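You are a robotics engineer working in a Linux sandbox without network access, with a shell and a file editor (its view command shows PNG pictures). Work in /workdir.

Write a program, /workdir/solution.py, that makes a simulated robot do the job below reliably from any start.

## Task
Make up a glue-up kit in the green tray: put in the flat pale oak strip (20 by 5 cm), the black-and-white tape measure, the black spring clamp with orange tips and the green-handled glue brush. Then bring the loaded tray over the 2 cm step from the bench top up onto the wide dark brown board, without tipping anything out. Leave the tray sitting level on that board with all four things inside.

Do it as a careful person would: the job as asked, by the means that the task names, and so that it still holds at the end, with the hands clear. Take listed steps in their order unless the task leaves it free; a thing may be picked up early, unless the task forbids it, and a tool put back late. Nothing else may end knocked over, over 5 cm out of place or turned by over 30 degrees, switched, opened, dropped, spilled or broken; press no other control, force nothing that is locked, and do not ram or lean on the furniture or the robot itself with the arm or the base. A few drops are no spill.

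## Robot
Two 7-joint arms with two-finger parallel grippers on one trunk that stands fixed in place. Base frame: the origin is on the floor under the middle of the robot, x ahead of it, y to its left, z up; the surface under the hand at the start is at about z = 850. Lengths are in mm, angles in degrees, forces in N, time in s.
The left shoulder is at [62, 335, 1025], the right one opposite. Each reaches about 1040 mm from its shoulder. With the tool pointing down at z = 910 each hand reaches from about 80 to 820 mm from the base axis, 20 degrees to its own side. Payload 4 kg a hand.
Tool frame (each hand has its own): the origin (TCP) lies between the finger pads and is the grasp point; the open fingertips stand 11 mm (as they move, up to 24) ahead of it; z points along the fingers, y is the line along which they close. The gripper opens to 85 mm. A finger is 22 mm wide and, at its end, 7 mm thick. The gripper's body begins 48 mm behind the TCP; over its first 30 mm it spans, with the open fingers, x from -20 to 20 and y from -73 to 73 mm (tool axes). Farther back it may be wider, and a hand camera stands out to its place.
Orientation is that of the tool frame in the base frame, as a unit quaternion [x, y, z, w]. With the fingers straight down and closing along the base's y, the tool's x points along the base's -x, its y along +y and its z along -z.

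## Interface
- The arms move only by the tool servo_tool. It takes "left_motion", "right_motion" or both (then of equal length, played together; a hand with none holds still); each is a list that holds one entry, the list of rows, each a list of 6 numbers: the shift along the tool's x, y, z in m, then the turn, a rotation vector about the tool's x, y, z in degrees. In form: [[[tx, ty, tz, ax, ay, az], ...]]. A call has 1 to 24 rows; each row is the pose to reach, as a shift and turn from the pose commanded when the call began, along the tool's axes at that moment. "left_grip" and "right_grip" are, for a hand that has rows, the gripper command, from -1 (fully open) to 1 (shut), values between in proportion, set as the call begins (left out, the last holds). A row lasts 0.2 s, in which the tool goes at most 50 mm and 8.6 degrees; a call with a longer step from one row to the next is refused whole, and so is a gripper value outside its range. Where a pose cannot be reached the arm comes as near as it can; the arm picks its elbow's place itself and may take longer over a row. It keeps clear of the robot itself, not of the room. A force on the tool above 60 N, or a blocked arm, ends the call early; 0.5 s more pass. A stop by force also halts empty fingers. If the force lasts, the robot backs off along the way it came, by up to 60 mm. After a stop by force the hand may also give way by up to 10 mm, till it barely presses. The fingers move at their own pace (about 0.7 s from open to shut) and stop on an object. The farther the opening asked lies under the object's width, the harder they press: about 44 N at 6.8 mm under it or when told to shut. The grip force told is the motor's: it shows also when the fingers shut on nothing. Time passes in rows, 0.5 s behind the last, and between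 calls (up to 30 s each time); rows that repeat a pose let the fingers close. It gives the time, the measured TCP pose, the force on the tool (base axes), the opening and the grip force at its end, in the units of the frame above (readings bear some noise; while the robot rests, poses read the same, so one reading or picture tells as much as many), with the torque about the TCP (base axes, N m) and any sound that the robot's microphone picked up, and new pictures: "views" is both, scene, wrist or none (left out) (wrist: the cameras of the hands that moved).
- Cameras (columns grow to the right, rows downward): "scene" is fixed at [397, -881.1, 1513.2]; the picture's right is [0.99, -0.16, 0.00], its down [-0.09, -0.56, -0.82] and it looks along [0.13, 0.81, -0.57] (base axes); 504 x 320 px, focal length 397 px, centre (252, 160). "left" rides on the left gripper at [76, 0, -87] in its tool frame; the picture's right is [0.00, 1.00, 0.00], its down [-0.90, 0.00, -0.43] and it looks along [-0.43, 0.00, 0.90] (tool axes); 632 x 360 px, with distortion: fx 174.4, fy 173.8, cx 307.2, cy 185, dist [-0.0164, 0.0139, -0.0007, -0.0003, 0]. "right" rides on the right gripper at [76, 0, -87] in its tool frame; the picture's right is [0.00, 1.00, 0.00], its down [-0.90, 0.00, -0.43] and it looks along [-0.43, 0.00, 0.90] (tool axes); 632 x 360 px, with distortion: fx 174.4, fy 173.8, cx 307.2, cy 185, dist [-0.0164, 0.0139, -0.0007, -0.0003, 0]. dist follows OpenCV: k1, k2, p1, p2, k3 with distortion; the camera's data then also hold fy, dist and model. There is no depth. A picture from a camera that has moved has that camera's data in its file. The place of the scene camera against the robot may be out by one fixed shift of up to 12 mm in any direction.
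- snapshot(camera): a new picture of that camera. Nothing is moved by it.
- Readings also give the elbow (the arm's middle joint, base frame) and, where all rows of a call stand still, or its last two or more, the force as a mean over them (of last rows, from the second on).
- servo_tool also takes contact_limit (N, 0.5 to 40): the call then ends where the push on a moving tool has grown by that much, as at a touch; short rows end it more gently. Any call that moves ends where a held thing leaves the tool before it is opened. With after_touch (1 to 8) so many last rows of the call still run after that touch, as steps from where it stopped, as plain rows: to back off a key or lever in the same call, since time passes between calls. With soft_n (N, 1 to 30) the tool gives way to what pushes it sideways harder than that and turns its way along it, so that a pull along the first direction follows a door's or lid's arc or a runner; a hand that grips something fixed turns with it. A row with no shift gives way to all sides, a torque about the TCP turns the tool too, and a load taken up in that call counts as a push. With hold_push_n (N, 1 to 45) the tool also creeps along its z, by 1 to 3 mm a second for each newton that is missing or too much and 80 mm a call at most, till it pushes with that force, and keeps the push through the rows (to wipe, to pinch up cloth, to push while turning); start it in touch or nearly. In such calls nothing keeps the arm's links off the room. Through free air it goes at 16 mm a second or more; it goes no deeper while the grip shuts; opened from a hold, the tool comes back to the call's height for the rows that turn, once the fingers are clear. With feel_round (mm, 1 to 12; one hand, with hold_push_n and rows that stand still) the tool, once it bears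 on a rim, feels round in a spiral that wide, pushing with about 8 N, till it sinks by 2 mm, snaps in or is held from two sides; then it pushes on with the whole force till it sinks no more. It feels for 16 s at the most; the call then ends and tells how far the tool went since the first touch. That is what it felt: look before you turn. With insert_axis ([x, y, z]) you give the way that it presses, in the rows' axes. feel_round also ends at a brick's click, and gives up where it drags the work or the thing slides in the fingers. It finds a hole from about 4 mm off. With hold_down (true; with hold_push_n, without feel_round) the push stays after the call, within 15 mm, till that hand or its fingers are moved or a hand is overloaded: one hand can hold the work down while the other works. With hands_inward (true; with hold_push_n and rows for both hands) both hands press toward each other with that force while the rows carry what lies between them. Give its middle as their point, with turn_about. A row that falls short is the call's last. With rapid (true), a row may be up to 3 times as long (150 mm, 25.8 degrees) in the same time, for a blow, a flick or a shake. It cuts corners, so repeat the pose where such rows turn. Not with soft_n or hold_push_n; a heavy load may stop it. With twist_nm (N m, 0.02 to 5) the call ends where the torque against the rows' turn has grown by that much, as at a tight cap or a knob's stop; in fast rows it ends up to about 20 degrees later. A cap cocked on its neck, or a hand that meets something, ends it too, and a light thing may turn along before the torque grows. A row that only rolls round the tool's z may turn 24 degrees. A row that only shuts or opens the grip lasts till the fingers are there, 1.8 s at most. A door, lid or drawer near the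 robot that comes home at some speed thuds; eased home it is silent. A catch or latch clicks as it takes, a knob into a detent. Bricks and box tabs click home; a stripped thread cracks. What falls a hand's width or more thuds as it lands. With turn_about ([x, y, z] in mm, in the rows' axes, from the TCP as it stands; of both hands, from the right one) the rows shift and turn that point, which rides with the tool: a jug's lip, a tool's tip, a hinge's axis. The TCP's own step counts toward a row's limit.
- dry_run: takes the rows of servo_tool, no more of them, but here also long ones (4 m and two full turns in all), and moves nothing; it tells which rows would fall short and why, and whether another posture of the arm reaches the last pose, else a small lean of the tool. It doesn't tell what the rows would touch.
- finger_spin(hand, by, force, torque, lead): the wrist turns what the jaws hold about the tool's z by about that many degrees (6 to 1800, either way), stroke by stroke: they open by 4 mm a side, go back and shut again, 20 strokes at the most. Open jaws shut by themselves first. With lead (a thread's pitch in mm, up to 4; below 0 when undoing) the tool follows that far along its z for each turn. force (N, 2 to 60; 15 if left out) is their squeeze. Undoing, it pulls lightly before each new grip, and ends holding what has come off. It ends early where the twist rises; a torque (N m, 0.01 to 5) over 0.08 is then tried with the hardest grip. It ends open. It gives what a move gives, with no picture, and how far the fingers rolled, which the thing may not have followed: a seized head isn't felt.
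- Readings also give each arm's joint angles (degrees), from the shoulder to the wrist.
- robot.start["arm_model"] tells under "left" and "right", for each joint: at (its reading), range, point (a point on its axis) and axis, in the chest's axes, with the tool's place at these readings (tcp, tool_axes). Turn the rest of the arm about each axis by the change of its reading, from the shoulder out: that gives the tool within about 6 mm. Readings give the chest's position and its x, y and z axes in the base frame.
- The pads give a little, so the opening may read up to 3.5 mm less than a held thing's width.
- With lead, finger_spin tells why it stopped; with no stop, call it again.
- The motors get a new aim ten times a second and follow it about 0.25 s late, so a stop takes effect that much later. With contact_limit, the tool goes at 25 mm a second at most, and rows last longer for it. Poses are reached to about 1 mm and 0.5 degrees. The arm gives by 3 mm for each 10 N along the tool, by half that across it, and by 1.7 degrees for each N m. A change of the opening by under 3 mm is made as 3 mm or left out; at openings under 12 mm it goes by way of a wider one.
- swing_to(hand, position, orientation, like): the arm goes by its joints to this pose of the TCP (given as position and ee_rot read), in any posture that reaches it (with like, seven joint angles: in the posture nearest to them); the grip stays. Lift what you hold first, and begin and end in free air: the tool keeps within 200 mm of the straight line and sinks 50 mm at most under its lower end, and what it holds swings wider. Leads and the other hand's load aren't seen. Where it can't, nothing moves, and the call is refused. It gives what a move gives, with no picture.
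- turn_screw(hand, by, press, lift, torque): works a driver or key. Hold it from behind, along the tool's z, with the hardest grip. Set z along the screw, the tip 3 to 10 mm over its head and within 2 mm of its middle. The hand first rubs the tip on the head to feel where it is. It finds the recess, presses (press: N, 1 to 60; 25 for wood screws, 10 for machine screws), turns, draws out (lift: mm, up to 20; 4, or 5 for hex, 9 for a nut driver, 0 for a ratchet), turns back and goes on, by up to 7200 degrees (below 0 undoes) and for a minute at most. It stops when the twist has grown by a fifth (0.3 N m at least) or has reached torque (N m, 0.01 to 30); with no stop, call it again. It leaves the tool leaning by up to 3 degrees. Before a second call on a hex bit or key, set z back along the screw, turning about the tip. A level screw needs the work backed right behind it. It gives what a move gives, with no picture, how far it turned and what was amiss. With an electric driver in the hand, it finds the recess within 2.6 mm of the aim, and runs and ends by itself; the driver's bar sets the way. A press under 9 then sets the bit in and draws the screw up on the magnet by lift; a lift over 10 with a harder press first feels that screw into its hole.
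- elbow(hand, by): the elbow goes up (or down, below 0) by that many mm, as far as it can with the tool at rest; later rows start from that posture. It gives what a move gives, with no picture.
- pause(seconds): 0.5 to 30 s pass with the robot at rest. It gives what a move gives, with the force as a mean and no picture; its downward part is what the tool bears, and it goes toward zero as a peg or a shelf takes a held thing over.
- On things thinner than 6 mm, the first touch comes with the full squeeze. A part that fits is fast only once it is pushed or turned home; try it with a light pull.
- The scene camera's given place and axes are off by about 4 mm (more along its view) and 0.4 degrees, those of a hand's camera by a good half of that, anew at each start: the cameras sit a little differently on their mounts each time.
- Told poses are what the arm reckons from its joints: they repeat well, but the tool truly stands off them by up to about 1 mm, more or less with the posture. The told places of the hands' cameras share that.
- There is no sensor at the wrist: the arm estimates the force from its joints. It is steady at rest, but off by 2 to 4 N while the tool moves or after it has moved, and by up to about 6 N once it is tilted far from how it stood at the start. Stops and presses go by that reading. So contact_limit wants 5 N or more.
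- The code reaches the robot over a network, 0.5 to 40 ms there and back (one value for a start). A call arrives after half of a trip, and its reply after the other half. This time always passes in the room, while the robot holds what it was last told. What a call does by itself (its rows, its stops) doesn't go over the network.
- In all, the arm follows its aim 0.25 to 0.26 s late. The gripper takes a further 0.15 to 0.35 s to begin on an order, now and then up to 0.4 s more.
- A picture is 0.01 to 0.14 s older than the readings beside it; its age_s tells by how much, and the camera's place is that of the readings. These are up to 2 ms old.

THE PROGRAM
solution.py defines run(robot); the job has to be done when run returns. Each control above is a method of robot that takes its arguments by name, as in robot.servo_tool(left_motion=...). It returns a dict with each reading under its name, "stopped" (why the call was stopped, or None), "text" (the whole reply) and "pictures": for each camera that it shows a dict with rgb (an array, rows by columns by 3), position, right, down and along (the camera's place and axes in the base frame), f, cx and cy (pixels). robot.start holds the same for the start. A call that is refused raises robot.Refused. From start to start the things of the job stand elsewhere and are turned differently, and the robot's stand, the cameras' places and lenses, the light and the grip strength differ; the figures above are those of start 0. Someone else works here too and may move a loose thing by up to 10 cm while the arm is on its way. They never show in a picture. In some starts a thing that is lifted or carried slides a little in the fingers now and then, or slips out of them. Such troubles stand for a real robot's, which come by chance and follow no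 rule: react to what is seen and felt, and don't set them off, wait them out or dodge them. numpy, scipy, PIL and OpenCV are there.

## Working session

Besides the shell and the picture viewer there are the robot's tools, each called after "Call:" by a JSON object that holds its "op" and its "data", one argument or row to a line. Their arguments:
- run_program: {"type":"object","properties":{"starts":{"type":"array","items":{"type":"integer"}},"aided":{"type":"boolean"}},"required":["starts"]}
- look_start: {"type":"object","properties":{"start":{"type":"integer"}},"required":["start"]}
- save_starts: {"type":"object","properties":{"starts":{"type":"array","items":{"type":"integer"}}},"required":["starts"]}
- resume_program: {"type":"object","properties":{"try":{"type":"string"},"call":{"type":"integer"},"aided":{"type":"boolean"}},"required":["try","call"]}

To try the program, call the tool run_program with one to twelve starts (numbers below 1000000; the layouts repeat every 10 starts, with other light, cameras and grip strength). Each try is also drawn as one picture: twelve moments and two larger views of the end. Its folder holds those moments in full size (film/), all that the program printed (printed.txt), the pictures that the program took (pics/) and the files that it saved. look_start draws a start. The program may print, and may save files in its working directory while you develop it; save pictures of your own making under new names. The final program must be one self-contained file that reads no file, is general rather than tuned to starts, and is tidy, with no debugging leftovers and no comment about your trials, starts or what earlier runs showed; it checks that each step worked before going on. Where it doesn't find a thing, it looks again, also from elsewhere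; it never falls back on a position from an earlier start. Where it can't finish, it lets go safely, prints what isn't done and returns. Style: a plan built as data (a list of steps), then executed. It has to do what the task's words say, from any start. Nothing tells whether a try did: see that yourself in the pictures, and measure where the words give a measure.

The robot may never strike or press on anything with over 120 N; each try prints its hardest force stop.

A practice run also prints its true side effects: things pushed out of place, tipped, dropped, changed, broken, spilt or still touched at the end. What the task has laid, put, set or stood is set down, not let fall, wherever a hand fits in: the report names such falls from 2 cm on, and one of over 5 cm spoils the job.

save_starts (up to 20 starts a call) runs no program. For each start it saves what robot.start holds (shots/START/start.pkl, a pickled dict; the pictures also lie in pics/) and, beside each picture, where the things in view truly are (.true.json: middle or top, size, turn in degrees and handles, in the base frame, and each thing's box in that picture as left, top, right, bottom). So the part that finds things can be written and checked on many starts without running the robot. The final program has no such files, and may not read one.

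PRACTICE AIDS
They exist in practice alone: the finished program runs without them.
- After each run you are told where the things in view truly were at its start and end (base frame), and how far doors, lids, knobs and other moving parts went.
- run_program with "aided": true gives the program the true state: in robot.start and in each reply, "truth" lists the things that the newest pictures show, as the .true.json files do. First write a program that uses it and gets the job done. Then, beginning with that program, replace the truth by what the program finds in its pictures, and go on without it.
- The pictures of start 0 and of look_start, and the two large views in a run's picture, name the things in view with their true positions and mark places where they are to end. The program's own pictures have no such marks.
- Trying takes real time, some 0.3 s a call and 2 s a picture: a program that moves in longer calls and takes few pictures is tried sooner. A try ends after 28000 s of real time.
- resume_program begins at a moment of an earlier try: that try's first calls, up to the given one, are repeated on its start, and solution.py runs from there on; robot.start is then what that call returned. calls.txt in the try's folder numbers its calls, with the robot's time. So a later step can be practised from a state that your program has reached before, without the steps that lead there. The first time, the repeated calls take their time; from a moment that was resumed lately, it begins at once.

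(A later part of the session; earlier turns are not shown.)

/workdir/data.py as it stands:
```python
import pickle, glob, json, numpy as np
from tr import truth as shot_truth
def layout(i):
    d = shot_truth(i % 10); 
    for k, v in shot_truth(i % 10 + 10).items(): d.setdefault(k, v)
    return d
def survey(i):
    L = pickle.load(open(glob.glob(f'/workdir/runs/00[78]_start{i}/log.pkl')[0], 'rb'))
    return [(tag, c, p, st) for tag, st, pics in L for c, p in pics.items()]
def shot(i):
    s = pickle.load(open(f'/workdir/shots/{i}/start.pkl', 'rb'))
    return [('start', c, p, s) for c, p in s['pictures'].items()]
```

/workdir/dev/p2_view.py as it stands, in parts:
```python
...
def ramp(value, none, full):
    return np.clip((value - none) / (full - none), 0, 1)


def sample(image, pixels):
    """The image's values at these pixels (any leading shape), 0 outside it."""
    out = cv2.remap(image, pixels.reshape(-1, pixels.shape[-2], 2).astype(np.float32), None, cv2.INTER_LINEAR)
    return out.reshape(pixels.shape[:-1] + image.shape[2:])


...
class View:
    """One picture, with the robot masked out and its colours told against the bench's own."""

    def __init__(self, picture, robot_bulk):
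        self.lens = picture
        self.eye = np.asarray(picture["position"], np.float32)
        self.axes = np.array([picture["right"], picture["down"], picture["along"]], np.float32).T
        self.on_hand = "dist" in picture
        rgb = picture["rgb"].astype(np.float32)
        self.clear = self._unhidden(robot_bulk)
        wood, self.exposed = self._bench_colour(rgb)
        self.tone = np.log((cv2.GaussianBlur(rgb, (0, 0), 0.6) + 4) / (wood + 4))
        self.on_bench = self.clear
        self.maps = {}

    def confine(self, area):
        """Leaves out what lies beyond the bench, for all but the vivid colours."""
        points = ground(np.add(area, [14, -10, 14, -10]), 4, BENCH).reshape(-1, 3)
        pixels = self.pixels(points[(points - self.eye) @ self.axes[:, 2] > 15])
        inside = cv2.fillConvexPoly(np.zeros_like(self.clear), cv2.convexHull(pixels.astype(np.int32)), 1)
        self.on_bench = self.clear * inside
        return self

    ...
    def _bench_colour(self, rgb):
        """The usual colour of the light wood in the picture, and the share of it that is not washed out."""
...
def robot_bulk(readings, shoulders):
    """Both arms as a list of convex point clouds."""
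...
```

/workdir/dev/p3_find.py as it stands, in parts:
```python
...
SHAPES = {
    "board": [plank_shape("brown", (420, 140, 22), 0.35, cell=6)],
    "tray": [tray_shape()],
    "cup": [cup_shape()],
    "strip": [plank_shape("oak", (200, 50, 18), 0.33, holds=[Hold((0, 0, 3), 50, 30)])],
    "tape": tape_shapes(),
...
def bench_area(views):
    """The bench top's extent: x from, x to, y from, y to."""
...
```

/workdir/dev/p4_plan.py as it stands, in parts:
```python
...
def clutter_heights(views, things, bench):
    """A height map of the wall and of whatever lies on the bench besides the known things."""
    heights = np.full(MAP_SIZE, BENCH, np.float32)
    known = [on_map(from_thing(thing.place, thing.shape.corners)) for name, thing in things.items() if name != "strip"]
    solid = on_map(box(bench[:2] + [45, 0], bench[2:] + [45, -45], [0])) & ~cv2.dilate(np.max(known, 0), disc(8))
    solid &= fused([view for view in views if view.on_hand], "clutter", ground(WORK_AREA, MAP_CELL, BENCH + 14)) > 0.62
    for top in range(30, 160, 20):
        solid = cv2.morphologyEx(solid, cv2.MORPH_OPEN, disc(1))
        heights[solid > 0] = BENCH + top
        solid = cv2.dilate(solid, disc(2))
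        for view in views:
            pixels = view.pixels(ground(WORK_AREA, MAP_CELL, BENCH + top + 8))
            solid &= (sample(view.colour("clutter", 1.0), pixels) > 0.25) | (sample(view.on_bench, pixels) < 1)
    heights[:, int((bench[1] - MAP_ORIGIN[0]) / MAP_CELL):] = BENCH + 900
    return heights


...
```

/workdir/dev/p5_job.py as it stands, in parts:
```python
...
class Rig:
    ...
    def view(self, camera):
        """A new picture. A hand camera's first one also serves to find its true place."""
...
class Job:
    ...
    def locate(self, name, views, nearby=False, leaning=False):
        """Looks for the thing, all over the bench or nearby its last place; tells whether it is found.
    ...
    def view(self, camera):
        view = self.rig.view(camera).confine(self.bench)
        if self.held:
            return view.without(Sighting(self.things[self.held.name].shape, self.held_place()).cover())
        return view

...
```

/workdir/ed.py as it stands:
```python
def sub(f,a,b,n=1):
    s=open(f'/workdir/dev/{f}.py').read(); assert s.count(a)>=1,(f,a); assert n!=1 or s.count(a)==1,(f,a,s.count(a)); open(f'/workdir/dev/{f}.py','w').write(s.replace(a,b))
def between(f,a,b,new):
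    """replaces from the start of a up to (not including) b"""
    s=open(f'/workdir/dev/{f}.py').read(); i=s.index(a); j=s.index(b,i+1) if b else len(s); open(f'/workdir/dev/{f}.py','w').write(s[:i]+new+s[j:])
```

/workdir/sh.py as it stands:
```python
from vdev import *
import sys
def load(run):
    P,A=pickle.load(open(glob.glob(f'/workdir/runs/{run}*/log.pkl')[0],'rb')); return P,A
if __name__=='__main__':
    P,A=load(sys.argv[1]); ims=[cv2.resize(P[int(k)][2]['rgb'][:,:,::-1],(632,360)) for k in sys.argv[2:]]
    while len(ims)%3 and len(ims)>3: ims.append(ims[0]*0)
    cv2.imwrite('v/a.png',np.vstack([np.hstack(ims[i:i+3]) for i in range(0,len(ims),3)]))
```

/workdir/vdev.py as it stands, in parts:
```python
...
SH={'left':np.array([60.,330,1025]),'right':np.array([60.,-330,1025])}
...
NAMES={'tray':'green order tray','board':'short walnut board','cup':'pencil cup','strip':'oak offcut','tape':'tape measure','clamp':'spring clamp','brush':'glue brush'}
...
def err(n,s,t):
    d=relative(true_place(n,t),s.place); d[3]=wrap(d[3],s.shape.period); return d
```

```bash
cd /workdir; python3 - <<'E'
from ed import *
sub('p2_view','''        wood, self.exposed = self._bench_colour(rgb)
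        self.tone = np.log((cv2.GaussianBlur(rgb, (0, 0), 0.6) + 4) / (wood + 4))
        self.on_bench = self.clear
''','''        wood, not_washed_out = self._bench_colour(rgb)
        self.tone = np.log((cv2.GaussianBlur(rgb, (0, 0), 0.6) + 4) / (wood + 4))
        self.trust = float(ramp(not_washed_out, 0.25, 0.55))
        self.on_bench = self.clear = self.clear * self.trust
''')
sub('p2_view','''    """One picture, with the robot masked out and its colours told against the bench's own."""''','''    """One picture, with the robot masked out and its colours told against the bench's own.
    The more of it is washed out by too much light, the less it is trusted."""''')
sub('p4_plan','(sample(view.on_bench, pixels) < 1)','(sample(view.on_bench, pixels) < 0.7)')
E
cat > t13.py <<'E'
from vdev import *
import glob,json,sys
D=sorted(glob.glob('shots/*'),key=lambda d:int(d[6:]))[int(sys.argv[1])::2]
for d in D:
    st=pickle.load(open(d+'/start.pkl','rb')); bulk=robot_bulk(st,SH); L=layout(int(d[6:])%10)
    V=[View(p,bulk) for c,p in st['pictures'].items()]
    j=Job.__new__(Job); j.things={}; j.bench=bench_area(V); [v.confine(j.bench) for v in V]
    out=[]
    for n in SHAPES:
        ok=j.locate(n,V)
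        if not ok: out.append(n+' MISS'); continue
        s=j.things[n]; e=err(n,s,L[NAMES[n]])
        if np.hypot(*e[:2])>9 or abs(e[3])>10 and n!='cup' or s.quality<1.15*s.shape.least: out.append(f"{n} q{s.quality/s.shape.least:.2f} e{e[:4].round().tolist()}")
    tr=[round(v.trust,1) for v in V]
    if out or min(tr)<1: print(d[6:],tr,j.bench,out,flush=True)
E
export OMP_NUM_THREADS=1; python3 t13.py 0 > a.txt & python3 t13.py 1 > b.txt; wait; cat a.txt b.txt | cut -c1-200
python3 - <<'E'
from sh import *
for run in ('013_start57','016_start62','011_start40','017_start67'):
    P,A=load(run); o={}
    for n,cam,pic,r,*_ in P[:70]: o.setdefault(cam,[]).append(View(pic,robot_bulk(r,SH)).trust)
    print(run,{c:np.percentile(x,[0,25,50,100]).round(2).tolist() for c,x in o.items()})
E
```

```text
0 [1.0, 1.0, 1.0] [ 175. 1090. -390.  670.] ['board q1.98 e[-1.0, -11.0, 0.0, 0.0]', 'tape q1.58 e[9.0, -5.0, 0.0, -1.0]']
2 [1.0, 1.0, 1.0] [ 135. 1085. -450.  655.] ['board q1.80 e[21.0, 13.0, 0.0, 0.0]', 'tray q1.09 e[-4.0, 0.0, 0.0, -0.0]']
6 [1.0, 1.0, 1.0] [ 225. 1145. -455.  615.] ['strip MISS', 'tape q1.42 e[-2.0, 1.0, 0.0, 22.0]']
12 [1.0, 1.0, 1.0] [ 175. 1090. -450.  610.] ['board q1.76 e[9.0, 5.0, 0.0, 0.0]']
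16 [1.0, 1.0, 1.0] [ 225. 1140. -450.  605.] ['strip q1.02 e[136.0, 83.0, 0.0, 4.0]', 'tape q1.31 e[3.0, -5.0, 0.0, -19.0]']
67 [1.0, 1.0, 0.0] [ 215. 1145. -435.  630.] ['strip q1.10 e[7.0, -2.0, 0.0, 0.0]', 'tape q1.69 e[1.0, 2.0, 0.0, 13.0]']
101 [1.0, 1.0, 1.0] [ 175. 1105. -445.  615.] ['board q1.47 e[-8.0, 4.0, 0.0, -0.0]', 'strip q1.18 e[236.0, 99.0, 0.0, 6.0]', 'clamp MISS']
107 [1.0, 1.0, 1.0] [ 225. 1155. -460.  600.] ['clamp q1.12 e[1.0, -3.0, 0.0, 3.0]']
115 [1.0, 1.0, 1.0] [ 225. 1155. -485.  595.] ['board q1.75 e[22.0, 5.0, 0.0, -0.0]']
117 [1.0, 1.0, 1.0] [ 225. 1155. -450.  600.] ['board q1.56 e[6.0, -12.0, 0.0, 2.0]']
124 [1.0, 1.0, 1.0] [ 230. 1145. -450.  630.] ['board q1.52 e[3.0, -13.0, 0.0, -0.0]', 'tape q1.38 e[-3.0, 9.0, 0.0, 21.0]', 'clamp q1.10 e[2.0, 1.0, 0.0, 1.0]']
126 [1.0, 1.0, 1.0] [ 225. 1145. -475.  600.] ['board q1.50 e[-4.0, -11.0, 0.0, -3.0]', 'strip q1.19 e[-7.0, -8.0, 0.0, -1.0]', 'tape q1.36 e[-9.0, -14.0, 0.0, -64.0]']
130 [1.0, 1.0, 1.0] [ 180. 1105. -405.  645.] ['board q1.53 e[2.0, 15.0, 0.0, -3.0]']
136 [1.0, 1.0, 1.0] [ 230. 1145. -445.  605.] ['strip q1.21 e[-11.0, 1.0, 0.0, 1.0]', 'tape q1.52 e[-5.0, 0.0, 0.0, 11.0]']
138 [1.0, 1.0, 1.0] [ 175. 1105. -450.  600.] ['tape q1.83 e[1.0, -1.0, 0.0, -14.0]']
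142 [1.0, 1.0, 1.0] [ 170. 1085. -455.  595.] ['board q1.87 e[-5.0, 8.0, 0.0, 1.0]']
146 [1.0, 1.0, 1.0] [ 210. 1145. -455.  625.] ['tape q2.04 e[-2.0, 3.0, 0.0, 14.0]']
150 [1.0, 1.0, 1.0] [ 165. 1095. -400.  665.] ['tape q1.86 e[3.0, -3.0, 0.0, 20.0]']
152 [1.0, 1.0, 1.0] [ 175. 1090. -460.  600.] ['board q1.92 e[-6.0, 7.0, 0.0, -1.0]']
156 [1.0, 1.0, 1.0] [ 225. 1135. -450.  630.] ['board q1.59 e[-9.0, 12.0, 0.0, 1.0]', 'strip MISS']
160 [1.0, 1.0, 1.0] [ 175. 1090. -400.  645.] ['board q1.60 e[10.0, 7.0, 0.0, -3.0]', 'tape q1.54 e[4.0, 9.0, 0.0, 0.0]']
166 [1.0, 1.0, 1.0] [ 225. 1145. -475.  620.] ['tape q1.60 e[-0.0, 1.0, 0.0, -37.0]', 'clamp q1.77 e[-11.0, -1.0, -2.0, -1.0]']
168 [1.0, 1.0, 1.0] [ 170. 1100. -445.  625.] ['tape q1.70 e[4.0, 6.0, 0.0, 18.0]']
176 [1.0, 1.0, 1.0] [ 225. 1155. -445.  650.] ['board q1.43 e[3.0, 19.0, 0.0, -0.0]', 'strip q1.13 e[201.0, 128.0, 0.0, 9.0]', 'tape q1.49 e[-3.0, 27.0, 0.0, 6.0]']
178 [1.0, 1.0, 1.0] [ 175. 1090. -455.  595.] ['tape q1.49 e[-1.0, 4.0, 0.0, 14.0]']
180 [1.0, 1.0, 1.0] [ 180. 1110. -395.  690.] ['board q1.40 e[-9.0, -5.0, 0.0, 0.0]', 'tape q2.26 e[-4.0, -16.0, 0.0, 20.0]']
182 [1.0, 1.0, 1.0] [ 180. 1105. -450.  610.] ['board q1.85 e[10.0, -5.0, 0.0, -1.0]']
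186 [1.0, 1.0, 1.0] [ 220. 1155. -465.  600.] ['board q1.66 e[5.0, -9.0, 0.0, -1.0]', 'cup q2.36 e[6.0, -18.0, 0.0, 1.0]', 'strip q1.37 e[4.0, -9.0, 0.0, -1.0]']
188 [1.0, 1.0, 1.0] [ 175. 1100. -445.  605.] ['board q1.78 e[8.0, -4.0, 0.0, 0.0]', 'strip q1.53 e[6.0, 7.0, 0.0, 1.0]']
190 [1.0, 1.0, 1.0] [ 170. 1090. -400.  655.] ['tape q2.23 e[4.0, -2.0, 0.0, 13.0]']
196 [1.0, 1.0, 1.0] [ 225. 1155. -450.  610.] ['strip q1.11 e[9.0, -2.0, 0.0, 0.0]', 'tape q1.49 e[0.0, -11.0, 0.0, -18.0]']
198 [1.0, 1.0, 1.0] [ 170. 1100. -455.  610.] ['tape q2.03 e[-0.0, 3.0, 0.0, 10.0]']
7 [1.0, 1.0, 1.0] [ 225. 1145. -445.  640.] ['board q1.82 e[13.0, -5.0, 0.0, 1.0]']
9 [1.0, 1.0, 1.0] [ 160. 1095. -505.  580.] ['board q1.67 e[0.0, -10.0, 0.0, -0.0]', 'tape q1.39 e[1.0, 4.0, 0.0, 19.0]']
13 [1.0, 1.0, 1.0] [ 160. 1090. -395.  670.] ['board q1.89 e[-7.0, -7.0, 0.0, 0.0]']
15 [1.0, 1.0, 1.0] [ 225. 1145. -470.  595.] ['board q1.72 e[14.0, -3.0, 0.0, -1.0]']
19 [1.0, 1.0, 1.0] [ 175. 1095. -500.  555.] ['clamp q1.14 e[0.0, 0.0, 0.0, 1.0]']
100 [1.0, 1.0, 0.1] [ 225. 1105. -410.  330.] ['board q1.78 e[0.0, 14.0, 0.0, -2.0]', 'tape q1.88 e[-8.0, 8.0, 0.0, -17.0]', 'brush MISS']
102 [1.0, 1.0, 1.0] [ 175. 1095. -445.  620.] ['board q1.85 e[9.0, 3.0, 0.0, -0.0]', 'tray q1.49 e[10.0, -5.0, 0.0, -0.0]']
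104 [1.0, 1.0, 1.0] [ 220. 1140. -445.  605.] ['tape q1.52 e[-2.0, 9.0, 0.0, 26.0]']
110 [1.0, 1.0, 1.0] [ 170. 1095. -400.  670.] ['tape q1.43 e[-3.0, -9.0, 0.0, 23.0]']
121 [1.0, 1.0, 1.0] [ 175. 1095. -450.  620.] ['board q1.63 e[-13.0, -2.0, 0.0, 1.0]', 'tape q1.71 e[2.0, 9.0, 0.0, 12.0]']
123 [1.0, 1.0, 1.0] [ 160. 1090. -415.  650.] ['board q1.77 e[11.0, -4.0, 0.0, 0.0]']
129 [1.0, 1.0, 1.0] [ 180. 1090. -525.  550.] ['board q1.51 e[3.0, 11.0, 0.0, -2.0]']
131 [1.0, 1.0, 1.0] [ 175. 1095. -455.  605.] ['tape q1.94 e[-1.0, -1.0, 0.0, -24.0]']
135 [1.0, 1.0, 1.0] [ 225. 1165. -445.  620.] ['board q1.68 e[-14.0, 10.0, 0.0, -1.0]', 'strip MISS', 'tape q1.26 e[-11.0, 10.0, 0.0, -13.0]']
139 [1.0, 1.0, 1.0] [ 165. 1095. -520.  555.] ['tape q1.20 e[2.0, 1.0, 0.0, -15.0]']
145 [1.0, 1.0, 1.0] [ 225. 1165. -485.  595.] ['board q1.39 e[19.0, 18.0, 0.0, -0.0]', 'cup q2.48 e[24.0, -39.0, 0.0, 6.0]']
149 [1.0, 1.0, 1.0] [ 160. 1090. -505.  555.] ['tape q1.67 e[-2.0, 5.0, 0.0, 14.0]']
153 [1.0, 1.0, 1.0] [ 175. 1095. -405.  675.] ['board q1.60 e[-12.0, -9.0, 0.0, -0.0]', 'tape q1.56 e[-3.0, 7.0, 0.0, 15.0]']
157 [1.0, 1.0, 1.0] [ 225. 1155. -465.  605.] ['clamp q1.13 e[-3.0, 2.0, 0.0, 1.0]']
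161 [1.0, 1.0, 1.0] [ 160. 1105. -445.  625.] ['tape q1.99 e[5.0, 7.0, 0.0, 15.0]']
163 [1.0, 1.0, 1.0] [ 165. 1095. -400.  675.] ['board q1.65 e[-11.0, -5.0, 0.0, 1.0]']
165 [1.0, 1.0, 1.0] [ 215. 1145. -455.  625.] ['board q1.84 e[-7.0, -7.0, 0.0, -0.0]']
169 [1.0, 1.0, 1.0] [ 165. 1105. -525.  555.] ['board q1.70 e[5.0, 8.0, 0.0, -2.0]']
171 [1.0, 1.0, 1.0] [ 170. 1095. -445.  605.] ['strip MISS', 'tape q2.01 e[3.0, 8.0, 0.0, 23.0]', 'clamp q1.05 e[-2.0, 3.0, 0.0, -1.0]']
175 [1.0, 1.0, 1.0] [ 225. 1160. -480.  600.] ['board q1.66 e[15.0, 17.0, 0.0, 0.0]']
177 [1.0, 1.0, 1.0] [ 225. 1160. -455.  600.] ['strip q1.04 e[-1.0, -4.0, 0.0, -1.0]']
181 [1.0, 1.0, 1.0] [ 180. 1100. -450.  630.] ['board q1.88 e[-9.0, 4.0, 0.0, 1.0]']
185 [1.0, 1.0, 1.0] [ 225. 1155. -450.  600.] ['strip q1.07 e[-504.0, -390.0, 0.0, -14.0]']
187 [1.0, 1.0, 1.0] [ 225. 1145. -460.  600.] ['clamp q1.06 e[-1.0, 4.0, 0.0, 3.0]']
189 [1.0, 1.0, 1.0] [ 170. 1095. -525.  550.] ['board q1.65 e[10.0, 10.0, 0.0, -2.0]']
191 [1.0, 1.0, 1.0] [ 170. 1105. -480.  600.] ['board q1.63 e[17.0, 3.0, 0.0, 0.0]', 'strip q1.38 e[-1.0, -9.0, 0.0, -1.0]']
195 [1.0, 1.0, 1.0] [ 225. 1155. -445.  630.] ['board q1.79 e[-11.0, -2.0, 0.0, -1.0]']
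197 [1.0, 1.0, 1.0] [ 225. 1145. -450.  615.] ['board q1.65 e[8.0, -4.0, 0.0, 1.0]']
199 [1.0, 1.0, 1.0] [ 175. 1105. -505.  550.] ['board q1.84 e[-8.0, 4.0, 0.0, -1.0]']
013_start57 {'left': [0.87, 1.0, 1.0, 1.0], 'right': [1.0, 1.0, 1.0, 1.0], 'scene': [1.0, 1.0, 1.0, 1.0]}
016_start62 {'left': [1.0, 1.0, 1.0, 1.0], 'right': [1.0, 1.0, 1.0, 1.0], 'scene': [1.0, 1.0, 1.0, 1.0]}
011_start40 {'left': [1.0, 1.0, 1.0, 1.0], 'right': [1.0, 1.0, 1.0, 1.0], 'scene': [1.0, 1.0, 1.0, 1.0]}
017_start67 {'left': [0.0, 0.0, 0.0, 0.0], 'right': [1.0, 1.0, 1.0, 1.0], 'scene': [1.0, 1.0, 1.0, 1.0]}
```

```bash
cd /workdir; python3 - <<'E'
from ed import *
sub('p2_view','''        self.trust = float(ramp(not_washed_out, 0.25, 0.55))
        self.on_bench = self.clear = self.clear * self.trust
''','''        self.usable = bool(not_washed_out > 0.45)
        self.on_bench = self.clear = self.clear * self.usable
''')
sub('p2_view','The more of it is washed out by too much light, the less it is trusted.','One that is washed out by too much light is masked out whole.')
sub('p4_plan','(sample(view.on_bench, pixels) < 0.7)','(sample(view.on_bench, pixels) < 1)')
E
cut -c1-165 runs/017_start65/dev.txt | grep -vE "snap|swing|locate (board|cup)" | awk '/INJECT tape/{p=1} p' | grep -vE "^  #.*(servo)" | head -120
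```

```text
INJECT tape 0.74 419,-203,941,-161,0.1,-0.2
SETBACK in carry injected drop
RECOVER
    locate tray ok 0 at 309,-187,850,94 q0.58 s1.3 moved 4 err 1.2,0.9,0.0,0.6
    locate tray ok 0 at 309,-187,850,94 q0.62 s2.3 moved 0 err 1.2,0.9,0.0,0.6
    locate strip ok 0 at 257,-187,854,93 q0.61 s1.2 moved 4 err -2.8,1.3,-0.5,0.2
    locate tape ok 1 at 598,-190,850,512 q0.44 s4.1 moved 180 err 1.7,0.2,0.0,5.9 TILT90
    locate clamp ok 0 at 328,147,850,46 q0.31 s2.8 moved 2 err -0.8,1.6,1.0,1.2
    locate brush ok 0 at 374,330,850,204 q0.43 s3.1 moved 1 err -0.8,-1.1,0.0,-3.5
APPROACH tape
    locate tape ok 1 at 597,-192,850,508 q0.54 s1.8 moved 2 err 1.6,2.6,0.0,1.5 TILT90
GRASP tape right grip 0.0,0.0,25,90,0.0 open 85 goal 333,-246,854,94 
    locate tape ok 1 at 598,-192,850,506 q0.60 s0.9 moved 0 err 1.2,2.4,0.0,-0.1 TILT90
CARRY tape right grip 0.0,0.0,25,90,0.0 open 85 goal 333,-246,854,94 
    locate tray ok 0 at 309,-187,850,93 q0.71 s1.4 moved 0 err 1.2,0.9,0.0,0.4
SET_DOWN tape right grip 0.0,0.0,25,90,0.0 open 85 goal 345,-245,854,93 
LOOK_AGAIN right tape
    locate tray ok 0 at 307,-188,850,93 q0.74 s1.6 moved 2 err 0.5,3.1,0.0,0.2
    locate tape ok 1 at 342,-245,854,90 q0.45 s2.0 moved 0 err -1.1,5.8,-0.5,-1.6 TILT90
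    locate strip ok 0 at 255,-184,854,94 q0.77 s1.1 moved 3 err -0.0,2.7,-0.5,0.5
APPROACH clamp
    locate clamp ok 0 at 328,146,850,45 q0.40 s1.9 moved 2 err -2.1,0.3,1.0,0.4
GRASP clamp right grip 19,0.0,26,180,0.0 open 79 goal 282,-165,872,-87 
    locate clamp ok 0 at 327,146,850,45 q0.39 s1.1 moved 1 err -2.1,1.0,1.0,-0.3
CARRY clamp right grip 19,0.0,26,180,0.0 open 79 goal 282,-165,872,-87 
INJECT clamp 0.59 290,-31,941,-32,-0.0,0.1
SETBACK in carry injected drop
RECOVER
    locate tray ok 0 at 310,-185,850,93 q0.50 s1.3 moved 4 err 2.6,0.9,0.0,0.4
    locate tray ok 0 at 310,-185,850,93 q0.55 s2.3 moved 0 err 2.6,0.9,0.0,0.4
    locate strip ok 0 at 257,-186,854,93 q0.58 s1.2 moved 4 err -0.6,1.0,-0.5,-0.0
    locate tape ok 1 at 346,-245,854,91 q0.44 s2.6 moved 2 err -0.6,2.5,-0.5,-1.4 TILT90
    locate clamp ok 0 at 315,-15,855,346,2.8,-4.6 q0.29 s2.8 moved 30 err -1.0,-0.9,6.0,-0.7
    locate brush ok 0 at 374,330,850,205 q0.45 s3.0 moved 0 err -0.8,-1.1,0.0,-2.7
APPROACH clamp
    locate clamp ok 0 at 313,-18,855,347,2.8,-4.6 q0.27 s2.0 moved 4 err -1.9,-4.8,6.0,-0.1
    locate clamp ok 0 at 316,-19,855,347,2.8,-4.6 q0.33 s1.8 moved 3 err 0.7,-4.7,6.0,-0.1
SETBACK in approach neither hand can bring the clamp to its place
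RECOVER
    locate tray ok 0 at 309,-189,850,93 q0.55 s1.2 moved 4 err -0.9,1.6,0.0,0.4
    locate tray ok 0 at 309,-190,850,93 q0.60 s2.2 moved 1 err -2.2,1.6,0.0,0.4
    locate strip ok 0 at 257,-187,854,94 q0.70 s1.8 moved 4 err -1.9,1.5,-0.5,0.7
    locate tape ok 1 at 345,-246,854,92 q0.49 s3.2 moved 4 err -1.9,3.1,-0.5,-0.4 TILT90
    locate clamp ok 0 at 316,-15,855,346,2.8,-4.6 q0.29 s2.5 moved 4 err -0.1,-1.2,6.0,-0.9
    locate brush ok 0 at 374,331,850,206 q0.51 s2.9 moved 1 err -1.2,-1.8,0.0,-2.0
APPROACH clamp
    locate clamp ok 0 at 317,-16,855,346,2.8,-4.6 q0.33 s2.0 moved 2 err 1.2,-2.2,6.0,-0.6
GRASP clamp left grip 10.0,0.0,28,180,-15 open 69 goal 284,-168,872,-87 
    locate clamp ok 0 at 317,-17,855,347,2.8,-4.6 q0.28 s1.2 moved 0 err 1.3,-2.7,6.0,-0.3
CARRY clamp left grip 10.0,0.0,28,180,-15 open 69 goal 284,-168,872,-87 
    locate tray ok 0 at 306,-188,850,93 q0.68 s1.3 moved 4 err -0.3,4.6,0.0,0.1
SET_DOWN clamp left grip 10.0,0.0,28,180,-15 open 69 goal 281,-166,872,-87 
LOOK_AGAIN left clamp
    locate tray ok 0 at 305,-188,850,94 q0.71 s1.8 moved 1 err -0.2,5.9,0.0,0.6
    locate clamp ok 0 at 291,-159,854,276 q0.34 s2.0 moved 13 err -4.3,-1.1,2.5,-1.0 TILT17
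    locate strip ok 0 at 255,-185,854,92 q0.60 s1.2 moved 3 err -0.1,4.2,-0.5,-0.5
    locate tape ok 1 at 343,-246,854,92 q0.51 s2.0 moved 3 err -0.6,6.1,-0.5,-0.2 TILT90
APPROACH brush
    locate brush ok 0 at 373,328,850,208 q0.61 s2.0 moved 4 err 1.4,0.9,0.0,-0.5
GRASP brush left grip -9.2,0.0,29,0.0,15 open 38 goal 272,-175,872,-86 
    locate brush ok 0 at 373,328,850,208 q0.47 s1.5 moved 1 err 1.4,0.3,0.0,-0.5
CARRY brush left grip -9.2,0.0,29,0.0,15 open 38 goal 272,-175,872,-86 
INJECT brush 0.53 322,75,940,-119,-0.1,-0.3
SETBACK in carry injected drop
RECOVER
    locate tray ok 0 at 309,-188,850,94 q0.49 s1.2 moved 4 err 0.6,2.3,0.0,0.6
    locate tray ok 0 at 309,-188,850,93 q0.57 s2.2 moved 1 err 0.6,1.5,0.0,0.4
    locate strip ok 0 at 257,-184,854,92 q0.46 s1.7 moved 3 err 1.5,2.3,-0.5,-0.7
    locate tape ok 1 at 346,-244,854,90 q0.49 s3.3 moved 2 err 1.4,3.1,-0.5,-2.0 TILT90
    locate clamp ok 0 at 289,-163,854,276 q0.21 s2.9 moved 8 err -1.1,-3.2,2.5,-1.0 TILT17
    locate brush ok 0 at 324,73,850,-118 q0.60 s2.8 moved 2 err 2.4,-1.3,0.0,-0.4
APPROACH brush
    locate brush ok 0 at 324,75,850,-118 q0.69 s2.0 moved 2 err 0.8,-2.2,0.0,0.0
GRASP brush right grip -5.0,0.0,27,0.0,0.0 open 38 goal 277,-185,872,-87 
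    locate brush ok 0 at 324,75,850,-118 q0.65 s1.1 moved 1 err 0.9,-1.2,0.0,-0.3
CARRY brush right grip -5.0,0.0,27,0.0,0.0 open 38 goal 277,-185,872,-87 
    locate tray ok 0 at 307,-189,850,93 q0.68 s1.4 moved 3 err -0.6,4.1,0.0,0.2
SET_DOWN brush right grip -5.0,0.0,27,0.0,0.0 open 38 goal 275,-187,872,-87 
SETBACK in set_down the brush met something above its place
RECOVER
CARRY brush right grip -5.0,0.0,27,0.0,0.0 open 38 goal 457,-173,850,270 RELAY
SET_DOWN brush right grip -5.0,0.0,27,0.0,0.0 open 38 goal 457,-173,850,270 RELAY
    locate tray ok 0 at 309,-188,850,93 q0.56 s1.3 moved 2 err 0.6,2.0,0.0,0.4
    locate tray ok 0 at 309,-188,850,93 q0.62 s2.3 moved 0 err 0.6,2.0,0.0,0.4
    locate strip ok 0 at 236,-195,854,105 q0.45 s1.1 moved 23 err -8.7,23,-0.5,12 BAD
    locate tape ok 1 at 345,-244,854,92 q0.44 s2.8 moved 0 err 0.5,4.2,-0.5,-0.4 TILT90
    locate clamp ok 0 at 290,-163,854,-84 q0.19 s2.5 moved 1 err -1.2,-3.4,2.5,-1.0 TILT17
    locate brush ok 0 at 456,-170,850,270 q0.57 s3.8 moved 3 err -1.9,-1.0,0.0,-0.3
APPROACH strip
SETBACK in approach neither hand can bring the strip to its place
RECOVER
    locate tray ok 0 at 309,-188,850,94 q0.55 s1.3 moved 0 err 0.1,2.0,0.0,0.6
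    locate tray ok 0 at 309,-188,850,94 q0.61 s2.3 moved 0 err 0.1,2.0,0.0,0.6
    locate strip ok 0 at 236,-195,854,106 q0.46 s1.1 moved 0 err -9.2,23,-0.5,13 BAD
    locate tape ok 1 at 345,-244,854,91 q0.45 s2.8 moved 0 err 0.1,4.5,-0.5,-0.6 TILT90
    locate clamp ok 0 at 290,-163,854,-84 q0.19 s2.5 moved 1 err -1.2,-4.0,2.5,-0.8 TILT17
    locate brush ok 0 at 456,-170,850,269 q0.56 s3.8 moved 0 err -1.9,-1.0,0.0,-0.6
APPROACH strip
SETBACK in approach neither hand can bring the strip to its place
RECOVER
    locate tray ok 0 at 309,-188,850,94 q0.56 s1.3 moved 0 err 0.1,2.0,0.0,0.6
    locate tray ok 0 at 309,-188,850,94 q0.62 s2.3 moved 0 err 0.1,2.0,0.0,0.6
    locate strip ok 0 at 236,-197,854,105 q0.46 s1.1 moved 1 err -11,23,-0.5,12 BAD
    locate tape ok 1 at 345,-244,854,91 q0.43 s2.8 moved 1 err 0.6,4.0,-0.5,-0.6 TILT90
    locate clamp ok 0 at 290,-163,854,-84 q0.20 s2.5 moved 0 err -1.1,-3.5,2.5,-0.8 TILT17
    locate brush ok 0 at 456,-170,850,269 q0.59 s3.8 moved 0 err -1.9,-1.0,0.0,-0.6
APPROACH strip
SETBACK in approach neither hand can bring the strip to its place
RECOVER
    locate tray ok 0 at 309,-188,850,94 q0.54 s1.3 moved 0 err 0.1,1.5,0.0,0.6
    locate tray ok 0 at 309,-188,850,94 q0.60 s2.3 moved 0 err 0.1,1.5,0.0,0.6
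    locate strip ok 0 at 238,-199,854,105 q0.45 s1.1 moved 2 err -13,22,-0.5,12 BAD
    locate tape ok 1 at 345,-244,854,91 q0.44 s2.8 moved 0 err 0.6,4.0,-0.5,-0.6 TILT90
    locate clamp ok 0 at 291,-163,854,-84 q0.19 s2.5 moved 0 err -1.0,-3.0,2.5,-0.8 TILT17
    locate brush ok 0 at 457,-170,850,269 q0.57 s3.8 moved 0 err -1.9,-0.5,0.0,-0.6
APPROACH strip
SETBACK in approach neither hand can bring the strip to its place
RECOVER
    locate tray ok 0 at 309,-188,850,94 q0.55 s1.3 moved 0 err 0.6,1.5,0.0,0.6
    locate tray ok 0 at 309,-188,850,94 q0.60 s2.3 moved 0 err 0.6,1.5,0.0,0.6
```

View /workdir/runs/017_start65/film.png

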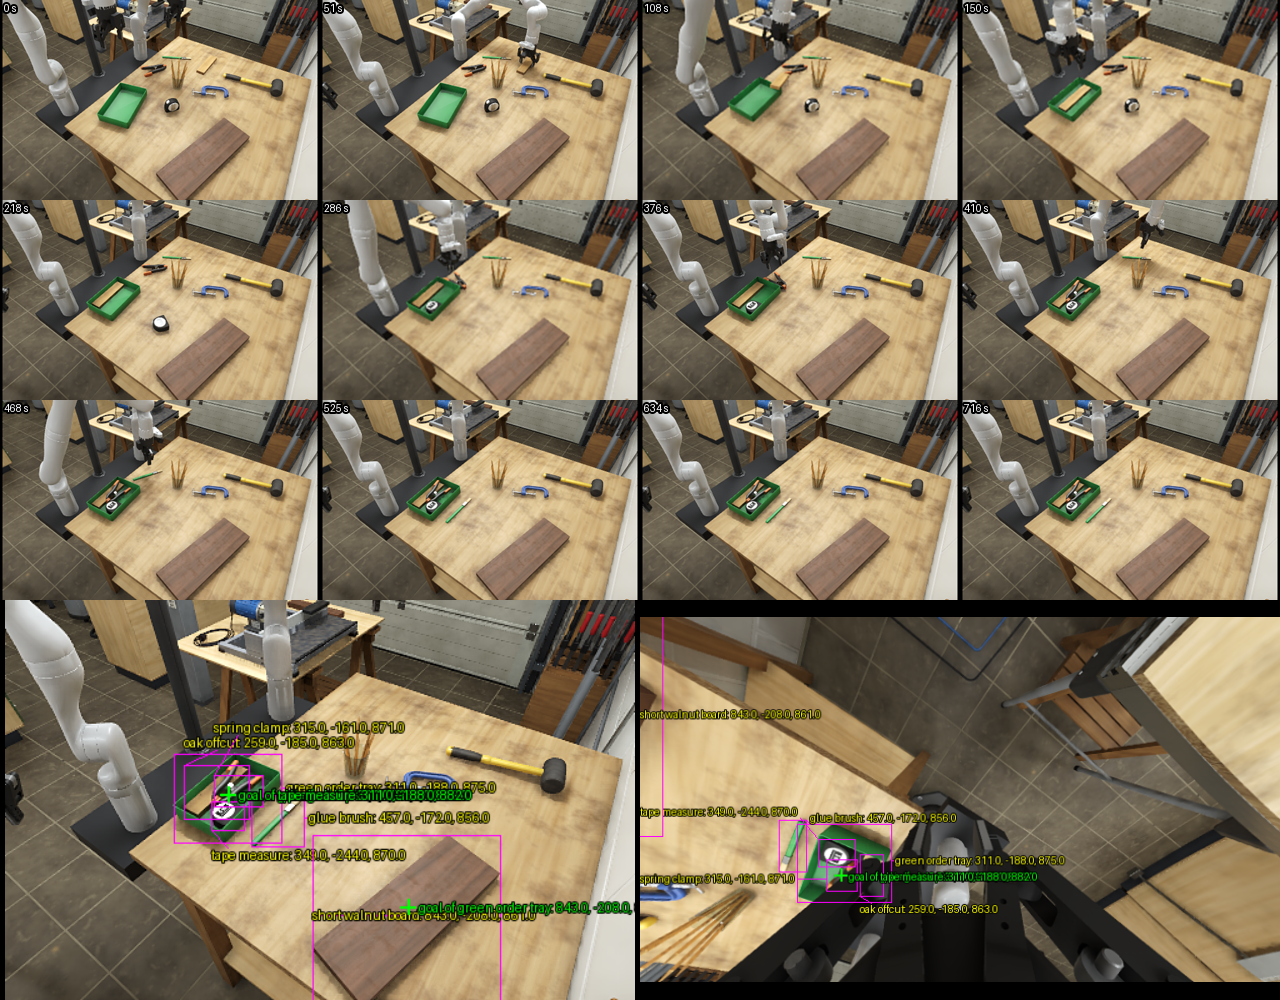

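```bash
cd /workdir; cut -c1-175 runs/017_start64/dev.txt | grep -vE "swing|snap scene|locate (board|cup|brush)" | awk '/INJECT tape/{p=1} /INJECT brush/{p=0} p' | grep -vE "^  #.*(servo)" | head -100; grep -B4 -E "fell short|did not close" runs/017_start64/dev.txt | cut -c1-175
```

```text
INJECT tape 0.82 396,-219,940,172,-0.3,-0.3
SETBACK in carry injected drop
RECOVER
  #96 snap left pic28
  #98 snap left pic29
  #101 snap right pic30
  #103 snap right pic31
    locate tray ok 0 at 352,-325,850,105 q0.47 s1.4 moved 4 err -1.3,-0.9,0.0,0.1
    locate tray ok 0 at 350,-326,850,105 q0.55 s2.4 moved 2 err -1.5,1.3,0.0,0.4
    locate strip ok 0 at 295,-333,854,106 q0.48 s1.9 moved 3 err 0.2,-4.3,-0.5,-0.1
    locate tape ok 0 at 332,-220,864,-164,-5.7,-14 q0.51 s2.7 moved 63 err 7.7,11,21,-0.9 TILT156 BAD
    locate clamp ok 0 at 324,-25,850,165 q0.34 s2.5 moved 2 err -0.5,0.0,1.0,0.5
APPROACH tape
  #109 snap right pic33
    locate tape ok 0 at 326,-232,854,-164 q0.55 s1.5 moved 14 err -1.4,1.0,10,-0.8 TILT156
  #115 snap right pic35
    locate tape ok 0 at 326,-229,854,-164 q0.32 s1.5 moved 3 err -0.9,4.1,10,-0.8 TILT156
GRASP tape right grip 0.0,0.0,41,-90,0.0 open 85 goal 390,-410,854,15 
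  #119 snap right pic37
    locate tape ok 0 at 303,-214,850,-137 q0.40 s0.5 moved 28 err -16,26,10,27 TILT126 BAD
SETBACK in grasp the tape is not between the fingers as planned
RECOVER
  #125 snap right pic39
  #127 snap right pic40
  #130 snap left pic41
  #132 snap left pic42
    locate tray ok 0 at 347,-327,850,106 q0.55 s1.5 moved 3 err -2.1,2.2,0.0,0.1
    locate tray ok 0 at 347,-327,850,106 q0.58 s2.5 moved 0 err -2.1,2.2,0.0,0.1
    locate strip ok 0 at 296,-334,854,106 q0.60 s2.0 moved 3 err -0.1,-2.6,-0.5,0.4
    locate tape ok 0 at 331,-219,850,-163,0.3,-15 q0.55 s2.9 moved 28 err -3.6,12,4.7,5.3 TILT103 BAD
    locate clamp ok 0 at 324,-25,850,165 q0.36 s2.4 moved 0 err 0.0,0.2,1.0,-0.4
APPROACH tape
  #138 snap right pic44
    locate tape MISSED 0 at 331,-219,850,-163,0.3,-15 q0.55 s2.9 moved 0 err -3.6,12,4.7,5.3 TILT103
SETBACK in approach the tape is not to be seen
RECOVER
  #144 snap right pic46
  #146 snap right pic47
  #149 snap left pic48
  #151 snap left pic49
    locate tray ok 0 at 347,-327,850,106 q0.55 s1.5 moved 0 err -2.1,2.2,0.0,0.1
    locate tray ok 0 at 347,-326,850,106 q0.58 s2.5 moved 0 err -1.6,2.0,0.0,0.1
    locate strip ok 0 at 296,-334,854,107 q0.61 s2.0 moved 0 err -0.1,-2.6,-0.5,0.6
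    locate tape ok 0 at 332,-219,850,-163,0.3,-15 q0.54 s2.9 moved 0 err -3.1,12,4.7,5.3 TILT103 BAD
    locate clamp ok 0 at 324,-25,850,165 q0.36 s2.4 moved 0 err 0.0,0.2,1.0,-0.1
APPROACH tape
  #158 snap left pic51
    locate tape ok 0 at 334,-220,850,-159,0.3,-15 q0.41 s1.7 moved 3 err -0.8,10,4.7,9.3 TILT103 BAD
GRASP tape left grip -0.0,-2.4,43,-90,-15 open 85 goal 337,-233,854,-164 
  #162 snap left pic53
    locate tape MISSED 0 at 334,-220,850,-159,0.3,-15 q0.41 s1.7 moved 0 err -0.8,10,4.7,9.3 TILT103
CARRY tape left grip -0.0,-2.4,43,-90,-15 open 85 goal 337,-233,854,-164 
  #167 snap left pic55
    locate tray ok 0 at 349,-326,850,106 q0.71 s1.3 moved 1 err -2.0,0.8,0.0,-0.1
SET_DOWN tape left grip -0.0,-2.4,43,-90,-15 open 85 goal 339,-233,854,-164 
LOOK_AGAIN left tape
  #174 snap left pic57
    locate tray ok 0 at 349,-326,850,106 q0.70 s1.7 moved 0 err -2.0,0.8,0.0,-0.3
    locate tape ok 0 at 336,-243,854,-171 q0.45 s2.0 moved 11 err -0.2,2.6,8.5,2.9 TILT103
    locate strip ok 0 at 297,-334,854,106 q0.75 s1.9 moved 0 err 0.4,-1.4,-0.5,0.2
APPROACH clamp
  #181 snap right pic59
    locate clamp ok 0 at 322,-25,850,163 q0.28 s1.8 moved 2 err 1.8,0.6,1.0,-1.8
GRASP clamp right grip 19,0.0,26,0.0,0.0 open 79 goal 378,-343,854,106 
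  #185 snap right pic61
    locate clamp ok 0 at 319,-24,850,163 q0.20 s1.3 moved 3 err 4.6,0.1,1.0,-1.8
CARRY clamp right grip 19,0.0,26,0.0,0.0 open 79 goal 378,-343,854,106 
INJECT clamp 0.75 371,-251,951,111,-0.2,0.0
SETBACK in carry injected drop
RECOVER
  #198 snap right pic63
  #200 snap right pic64
  #203 snap left pic65
  #205 snap left pic66
    locate tray ok 0 at 351,-327,850,106 q0.60 s1.2 moved 3 err -4.1,1.7,0.0,0.5
    locate tray ok 0 at 351,-327,850,106 q0.60 s2.2 moved 0 err -4.1,1.7,0.0,0.5
    locate strip ok 0 at 299,-335,854,106 q0.61 s1.9 moved 0 err 3.6,-1.6,-0.5,0.8
    locate tape ok 0 at 342,-248,854,-171 q0.32 s2.1 moved 5 err 1.6,-3.5,8.5,1.7 TILT103
    locate clamp ok 0 at 378,-253,920,123,-6.9,46 q0.37 s2.0 moved 7 err -2.9,15,9.5,0.4 TILT49 BAD
APPROACH clamp
  #211 snap left pic68
    locate clamp ok 0 at 379,-251,920,123,-6.9,46 q0.34 s1.9 moved 2 err -2.1,13,9.5,0.1 TILT49 BAD
GRASP clamp left grip 22,0.0,28,0.0,-15 open 79 goal 337,-352,872,106 
  #215 snap left pic70
    locate clamp ok 0 at 375,-254,920,122,-6.9,46 q0.25 s1.4 moved 5 err -1.6,13,9.5,-1.0 TILT49 BAD
SETBACK in grasp the fingers did not close on the clamp as they should
RECOVER
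  #222 snap left pic72
  #224 snap left pic73
  #227 snap right pic74
  #229 snap right pic75
    locate tray ok 0 at 342,-338,850,106 q0.62 s1.2 moved 14 err -3.4,2.3,0.0,0.2
    locate tray ok 0 at 342,-338,850,106 q0.62 s2.2 moved 0 err -3.4,2.3,0.0,0.2
    locate strip ok 0 at 290,-342,854,106 q0.60 s1.6 moved 4 err -0.3,-2.3,-0.5,0.2
    locate tape ok 0 at 331,-259,854,-176 q0.26 s2.2 moved 0 err 2.1,-4.5,8.5,0.8 TILT103
    locate clamp ok 0 at 366,-269,917,122,-5.4,44 q0.33 s1.9 moved 17 err -5.9,17,6.7,-1.0 TILT52 BAD
APPROACH clamp
SETBACK in approach the right hand fell short
RECOVER
  #239 snap right pic77
  #215 snap left pic70
  #216 snap scene pic71
    locate clamp ok 0 at 375,-254,920,122,-6.9,46 q0.25 s1.4 moved 5 err -1.6,13,9.5,-1.0 TILT49 BAD
  #217 t453.0 servo l 382,-221,939,135,-17,49 m49 gap 0.0 F 0.6,1.8,1.7 J 22,-29,-38,53,36  STOP  the held thing left the tool; the commanded pose is now the measured one   
SETBACK in grasp the fingers did not close on the clamp as they should
--
APPROACH clamp
  #232 t493.4 swing r 160,-295,1100,122,-5.3,44 m3 gap 10.0 F -0.9,2.9,-1.5 J 72,44,4.8,111,-87     
  #233 t495.7 servo r 172,-289,1091,122,-5.5,43 m5 gap 75.1 F 18,12,-14 J 71,45,4.6,109,-86     
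  #234 t498.7 servo r 407,-211,1004,122,-5.3,44 m1 gap 79.2 F -0.7,0.2,-1.1 J 47,45,-7.8,113,-62     
SETBACK in approach the right hand fell short
```

```bash
cd /workdir; grep -B9 -A1 -E "tray is not to be seen" runs/017_start66/dev.txt | cut -c1-175; grep -h -A14 "INJECT tray" runs/017_start6[46]/dev.txt | grep -v swing| cut -c1-150; grep -h -A22 "INJECT tray" runs/017_start6[46]/dev.txt | grep locate | cut -c1-150; grep -h real runs/017*/dev.txt
```

```text
  #163 snap scene pic52
    locate tape ok 1 at 493,-148,854,345 q0.42 s1.2 moved 14 err -21,12,-0.5,1.6 BAD
  #164 t355.7 servo r 499,-161,902,152,0.1,0.0 m44 gap 34.7 F -0.5,-2.7,4.5 J 35,22,-13,57,-38     
  #165 t357.8 servo r 499,-161,986,152,-0.2,-0.3 m45 gap 34.7 F 0.1,-2.6,-5.1 J 36,23,-10,70,-40    inhand -14,1.4,-1.4,0.5 tilt 1 
CARRY tape right grip 0.0,0.0,47,0.0,0.0 open 54 goal 492,-179,854,153 
  #166 t359.2 servo r 492,-179,988,153,-0.0,0.0 m45 gap 34.7 F 1.4,0.2,-4.4 J 35,23,-9.5,69,-38    inhand -15,1.3,-0.9,0.4 tilt 0 
  #167 snap right pic53
  #168 snap scene pic54
    locate tray MISSED 0 at 432,-234,850,63 q0.60 s2.9 moved 0 err -27,-1.1,-83,-0.2
SETBACK in carry the tray is not to be seen
RECOVER
INJECT tray 0.7 668,-373,906,156,-0.0,3.9
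  #337 t694.3 servo r 687,-292,942,157,-15,4.3 m49 gap 28.1 F -1.7,1.2,0.9 J 18,18,-0.6,60,-29    inhand -0.5,-8.0,-35,-0.3 tilt 0 
  #338 t695.8 servo r 687,-291,941,157,-15,4.2 m49 gap 3.2 F -1.8,3.2,0.4 J 18,18,-0.7,60,-29    inhand -1.5,-3.5,-36,0.8 tilt 0 
SETBACK in carry injected drop
RECOVER
  #339 t696.9 servo r 687,-291,941,157,-15,4.2 m49 gap 3.2 F -2.2,3.1,0.4 J 18,18,-0.7,60,-29    inhand -1.8,-2.7,-36,0.8 tilt 0 
  #340 t697.6 servo r 687,-291,941,157,-15,4.2 m49 gap 3.2 F -1.9,2.6,0.2 J 18,18,-0.7,60,-29    inhand -1.8,-2.8,-36,0.8 tilt 0 
CARRY tray right grip 15,-78,40,0.0,-15 open 25 goal 503,-292,850,90 RELAY
  #341 t703.0 servo r 584,-277,944,92,-15,4.5 m36 gap 3.6 F 0.3,0.7,-3.9 J 32,35,-8.2,77,-90    inhand -6.2,-9.3,-59,1.5 tilt 7 
SET_DOWN tray right grip 15,-78,40,0.0,-15 open 25 goal 503,-292,850,90 RELAY
  #342 t703.7 servo r 584,-277,942,91,-15,5.2 m35 gap 3.6 F -0.6,1.7,-4.9 J 31,35,-8.5,78,-90    inhand -6.3,-9.4,-58,2.1 tilt 7 
  #343 t705.8 servo r 582,-277,919,90,-15,1.1 m44 gap 3.2 F -0.5,1.5,-3.3 J 34,36,-8.4,69,-91 limit STOP  the force on the tool chang  inhand -2.4,-1.
  #344 t706.9 servo r 582,-277,919,90,-15,0.0 m46 gap 3.2 F -0.8,1.1,-4.2 J 34,36,-8.2,67,-92 limit STOP  the force on the tool chang  inhand -1.7,-0.
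SETBACK in set_down the tray met something above its place
  #345 t707.9 servo r 582,-277,919,90,-15,-0.3 m46 gap 3.2 F -0.5,1.4,-2.7 J 34,36,-8.1,67,-92 limit STOP  the force on the tool chang  inhand -1.3,-0
--
INJECT tray 0.38 639,-145,907,42,-0.3,4.8
  #338 t693.5 servo r 672,-225,942,-141,-35,-5.7 m29 gap 27.9 F -0.1,-2.0,1.5 J -19,-25,-21,34,57    inhand -2.4,0.4,-59,5.9 tilt 11 
  #339 t696.0 servo r 671,-225,941,-141,-34,-4.8 m28 gap 4.4 F 1.3,-2.0,-0.7 J -18,-24,-20,34,56    inhand 10,-5.8,-41,-1.0 tilt 4 
SETBACK in carry injected drop
RECOVER
  #340 t697.1 servo r 671,-226,941,-141,-34,-4.8 m29 gap 4.4 F 1.2,-1.8,-0.8 J -18,-24,-20,34,57    inhand 9.4,-6.4,-43,-1.0 tilt 4 
  #341 t697.9 servo r 671,-226,941,-141,-34,-4.8 m29 gap 4.4 F 1.4,-1.8,-0.6 J -18,-24,-20,34,57    inhand 9.4,-6.4,-43,-1.0 tilt 4 
CARRY tray right grip -30,-78,40,180,-35 open 15 goal 543,-132,850,60 RELAY
  #342 t700.2 servo r 598,-199,945,-123,-35,-5.7 m38 gap 4.1 F 0.5,-2.6,-5.2 J -26,-34,-20,40,72    inhand 3.8,-6.7,-61,0.1 tilt 12 
  #343 t700.9 servo r 597,-197,942,-124,-36,-5.7 m37 gap 4.1 F 0.3,-1.9,-3.1 J -27,-35,-21,39,73    inhand 3.6,-6.0,-59,-0.8 tilt 12 
SET_DOWN tray right grip -30,-78,40,180,-35 open 15 goal 543,-132,850,60 RELAY
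  #344 t701.7 servo r 598,-198,943,-123,-36,-5.8 m38 gap 4.1 F 0.8,-0.4,-1.8 J -26,-35,-20,40,73    inhand 3.5,-6.4,-60,-0.3 tilt 12 
  #345 t704.4 servo r 596,-199,913,-121,-35,-1.1 m30 gap 3.1 F 0.6,-2.8,-2.0 J -26,-35,-20,31,75 limit STOP  the force on the tool chang  inhand 8.9,-
  #346 t705.6 servo r 596,-198,913,-120,-35,-0.1 m29 gap 2.7 F 2.1,-2.0,-1.1 J -26,-35,-20,30,75 limit STOP  the force on the tool chang  inhand 8.4,-
SETBACK in set_down the tray met something above its place
real 1545 cpu 138
real 1609 cpu 151
real 1582 cpu 138
real 918 cpu 199
```

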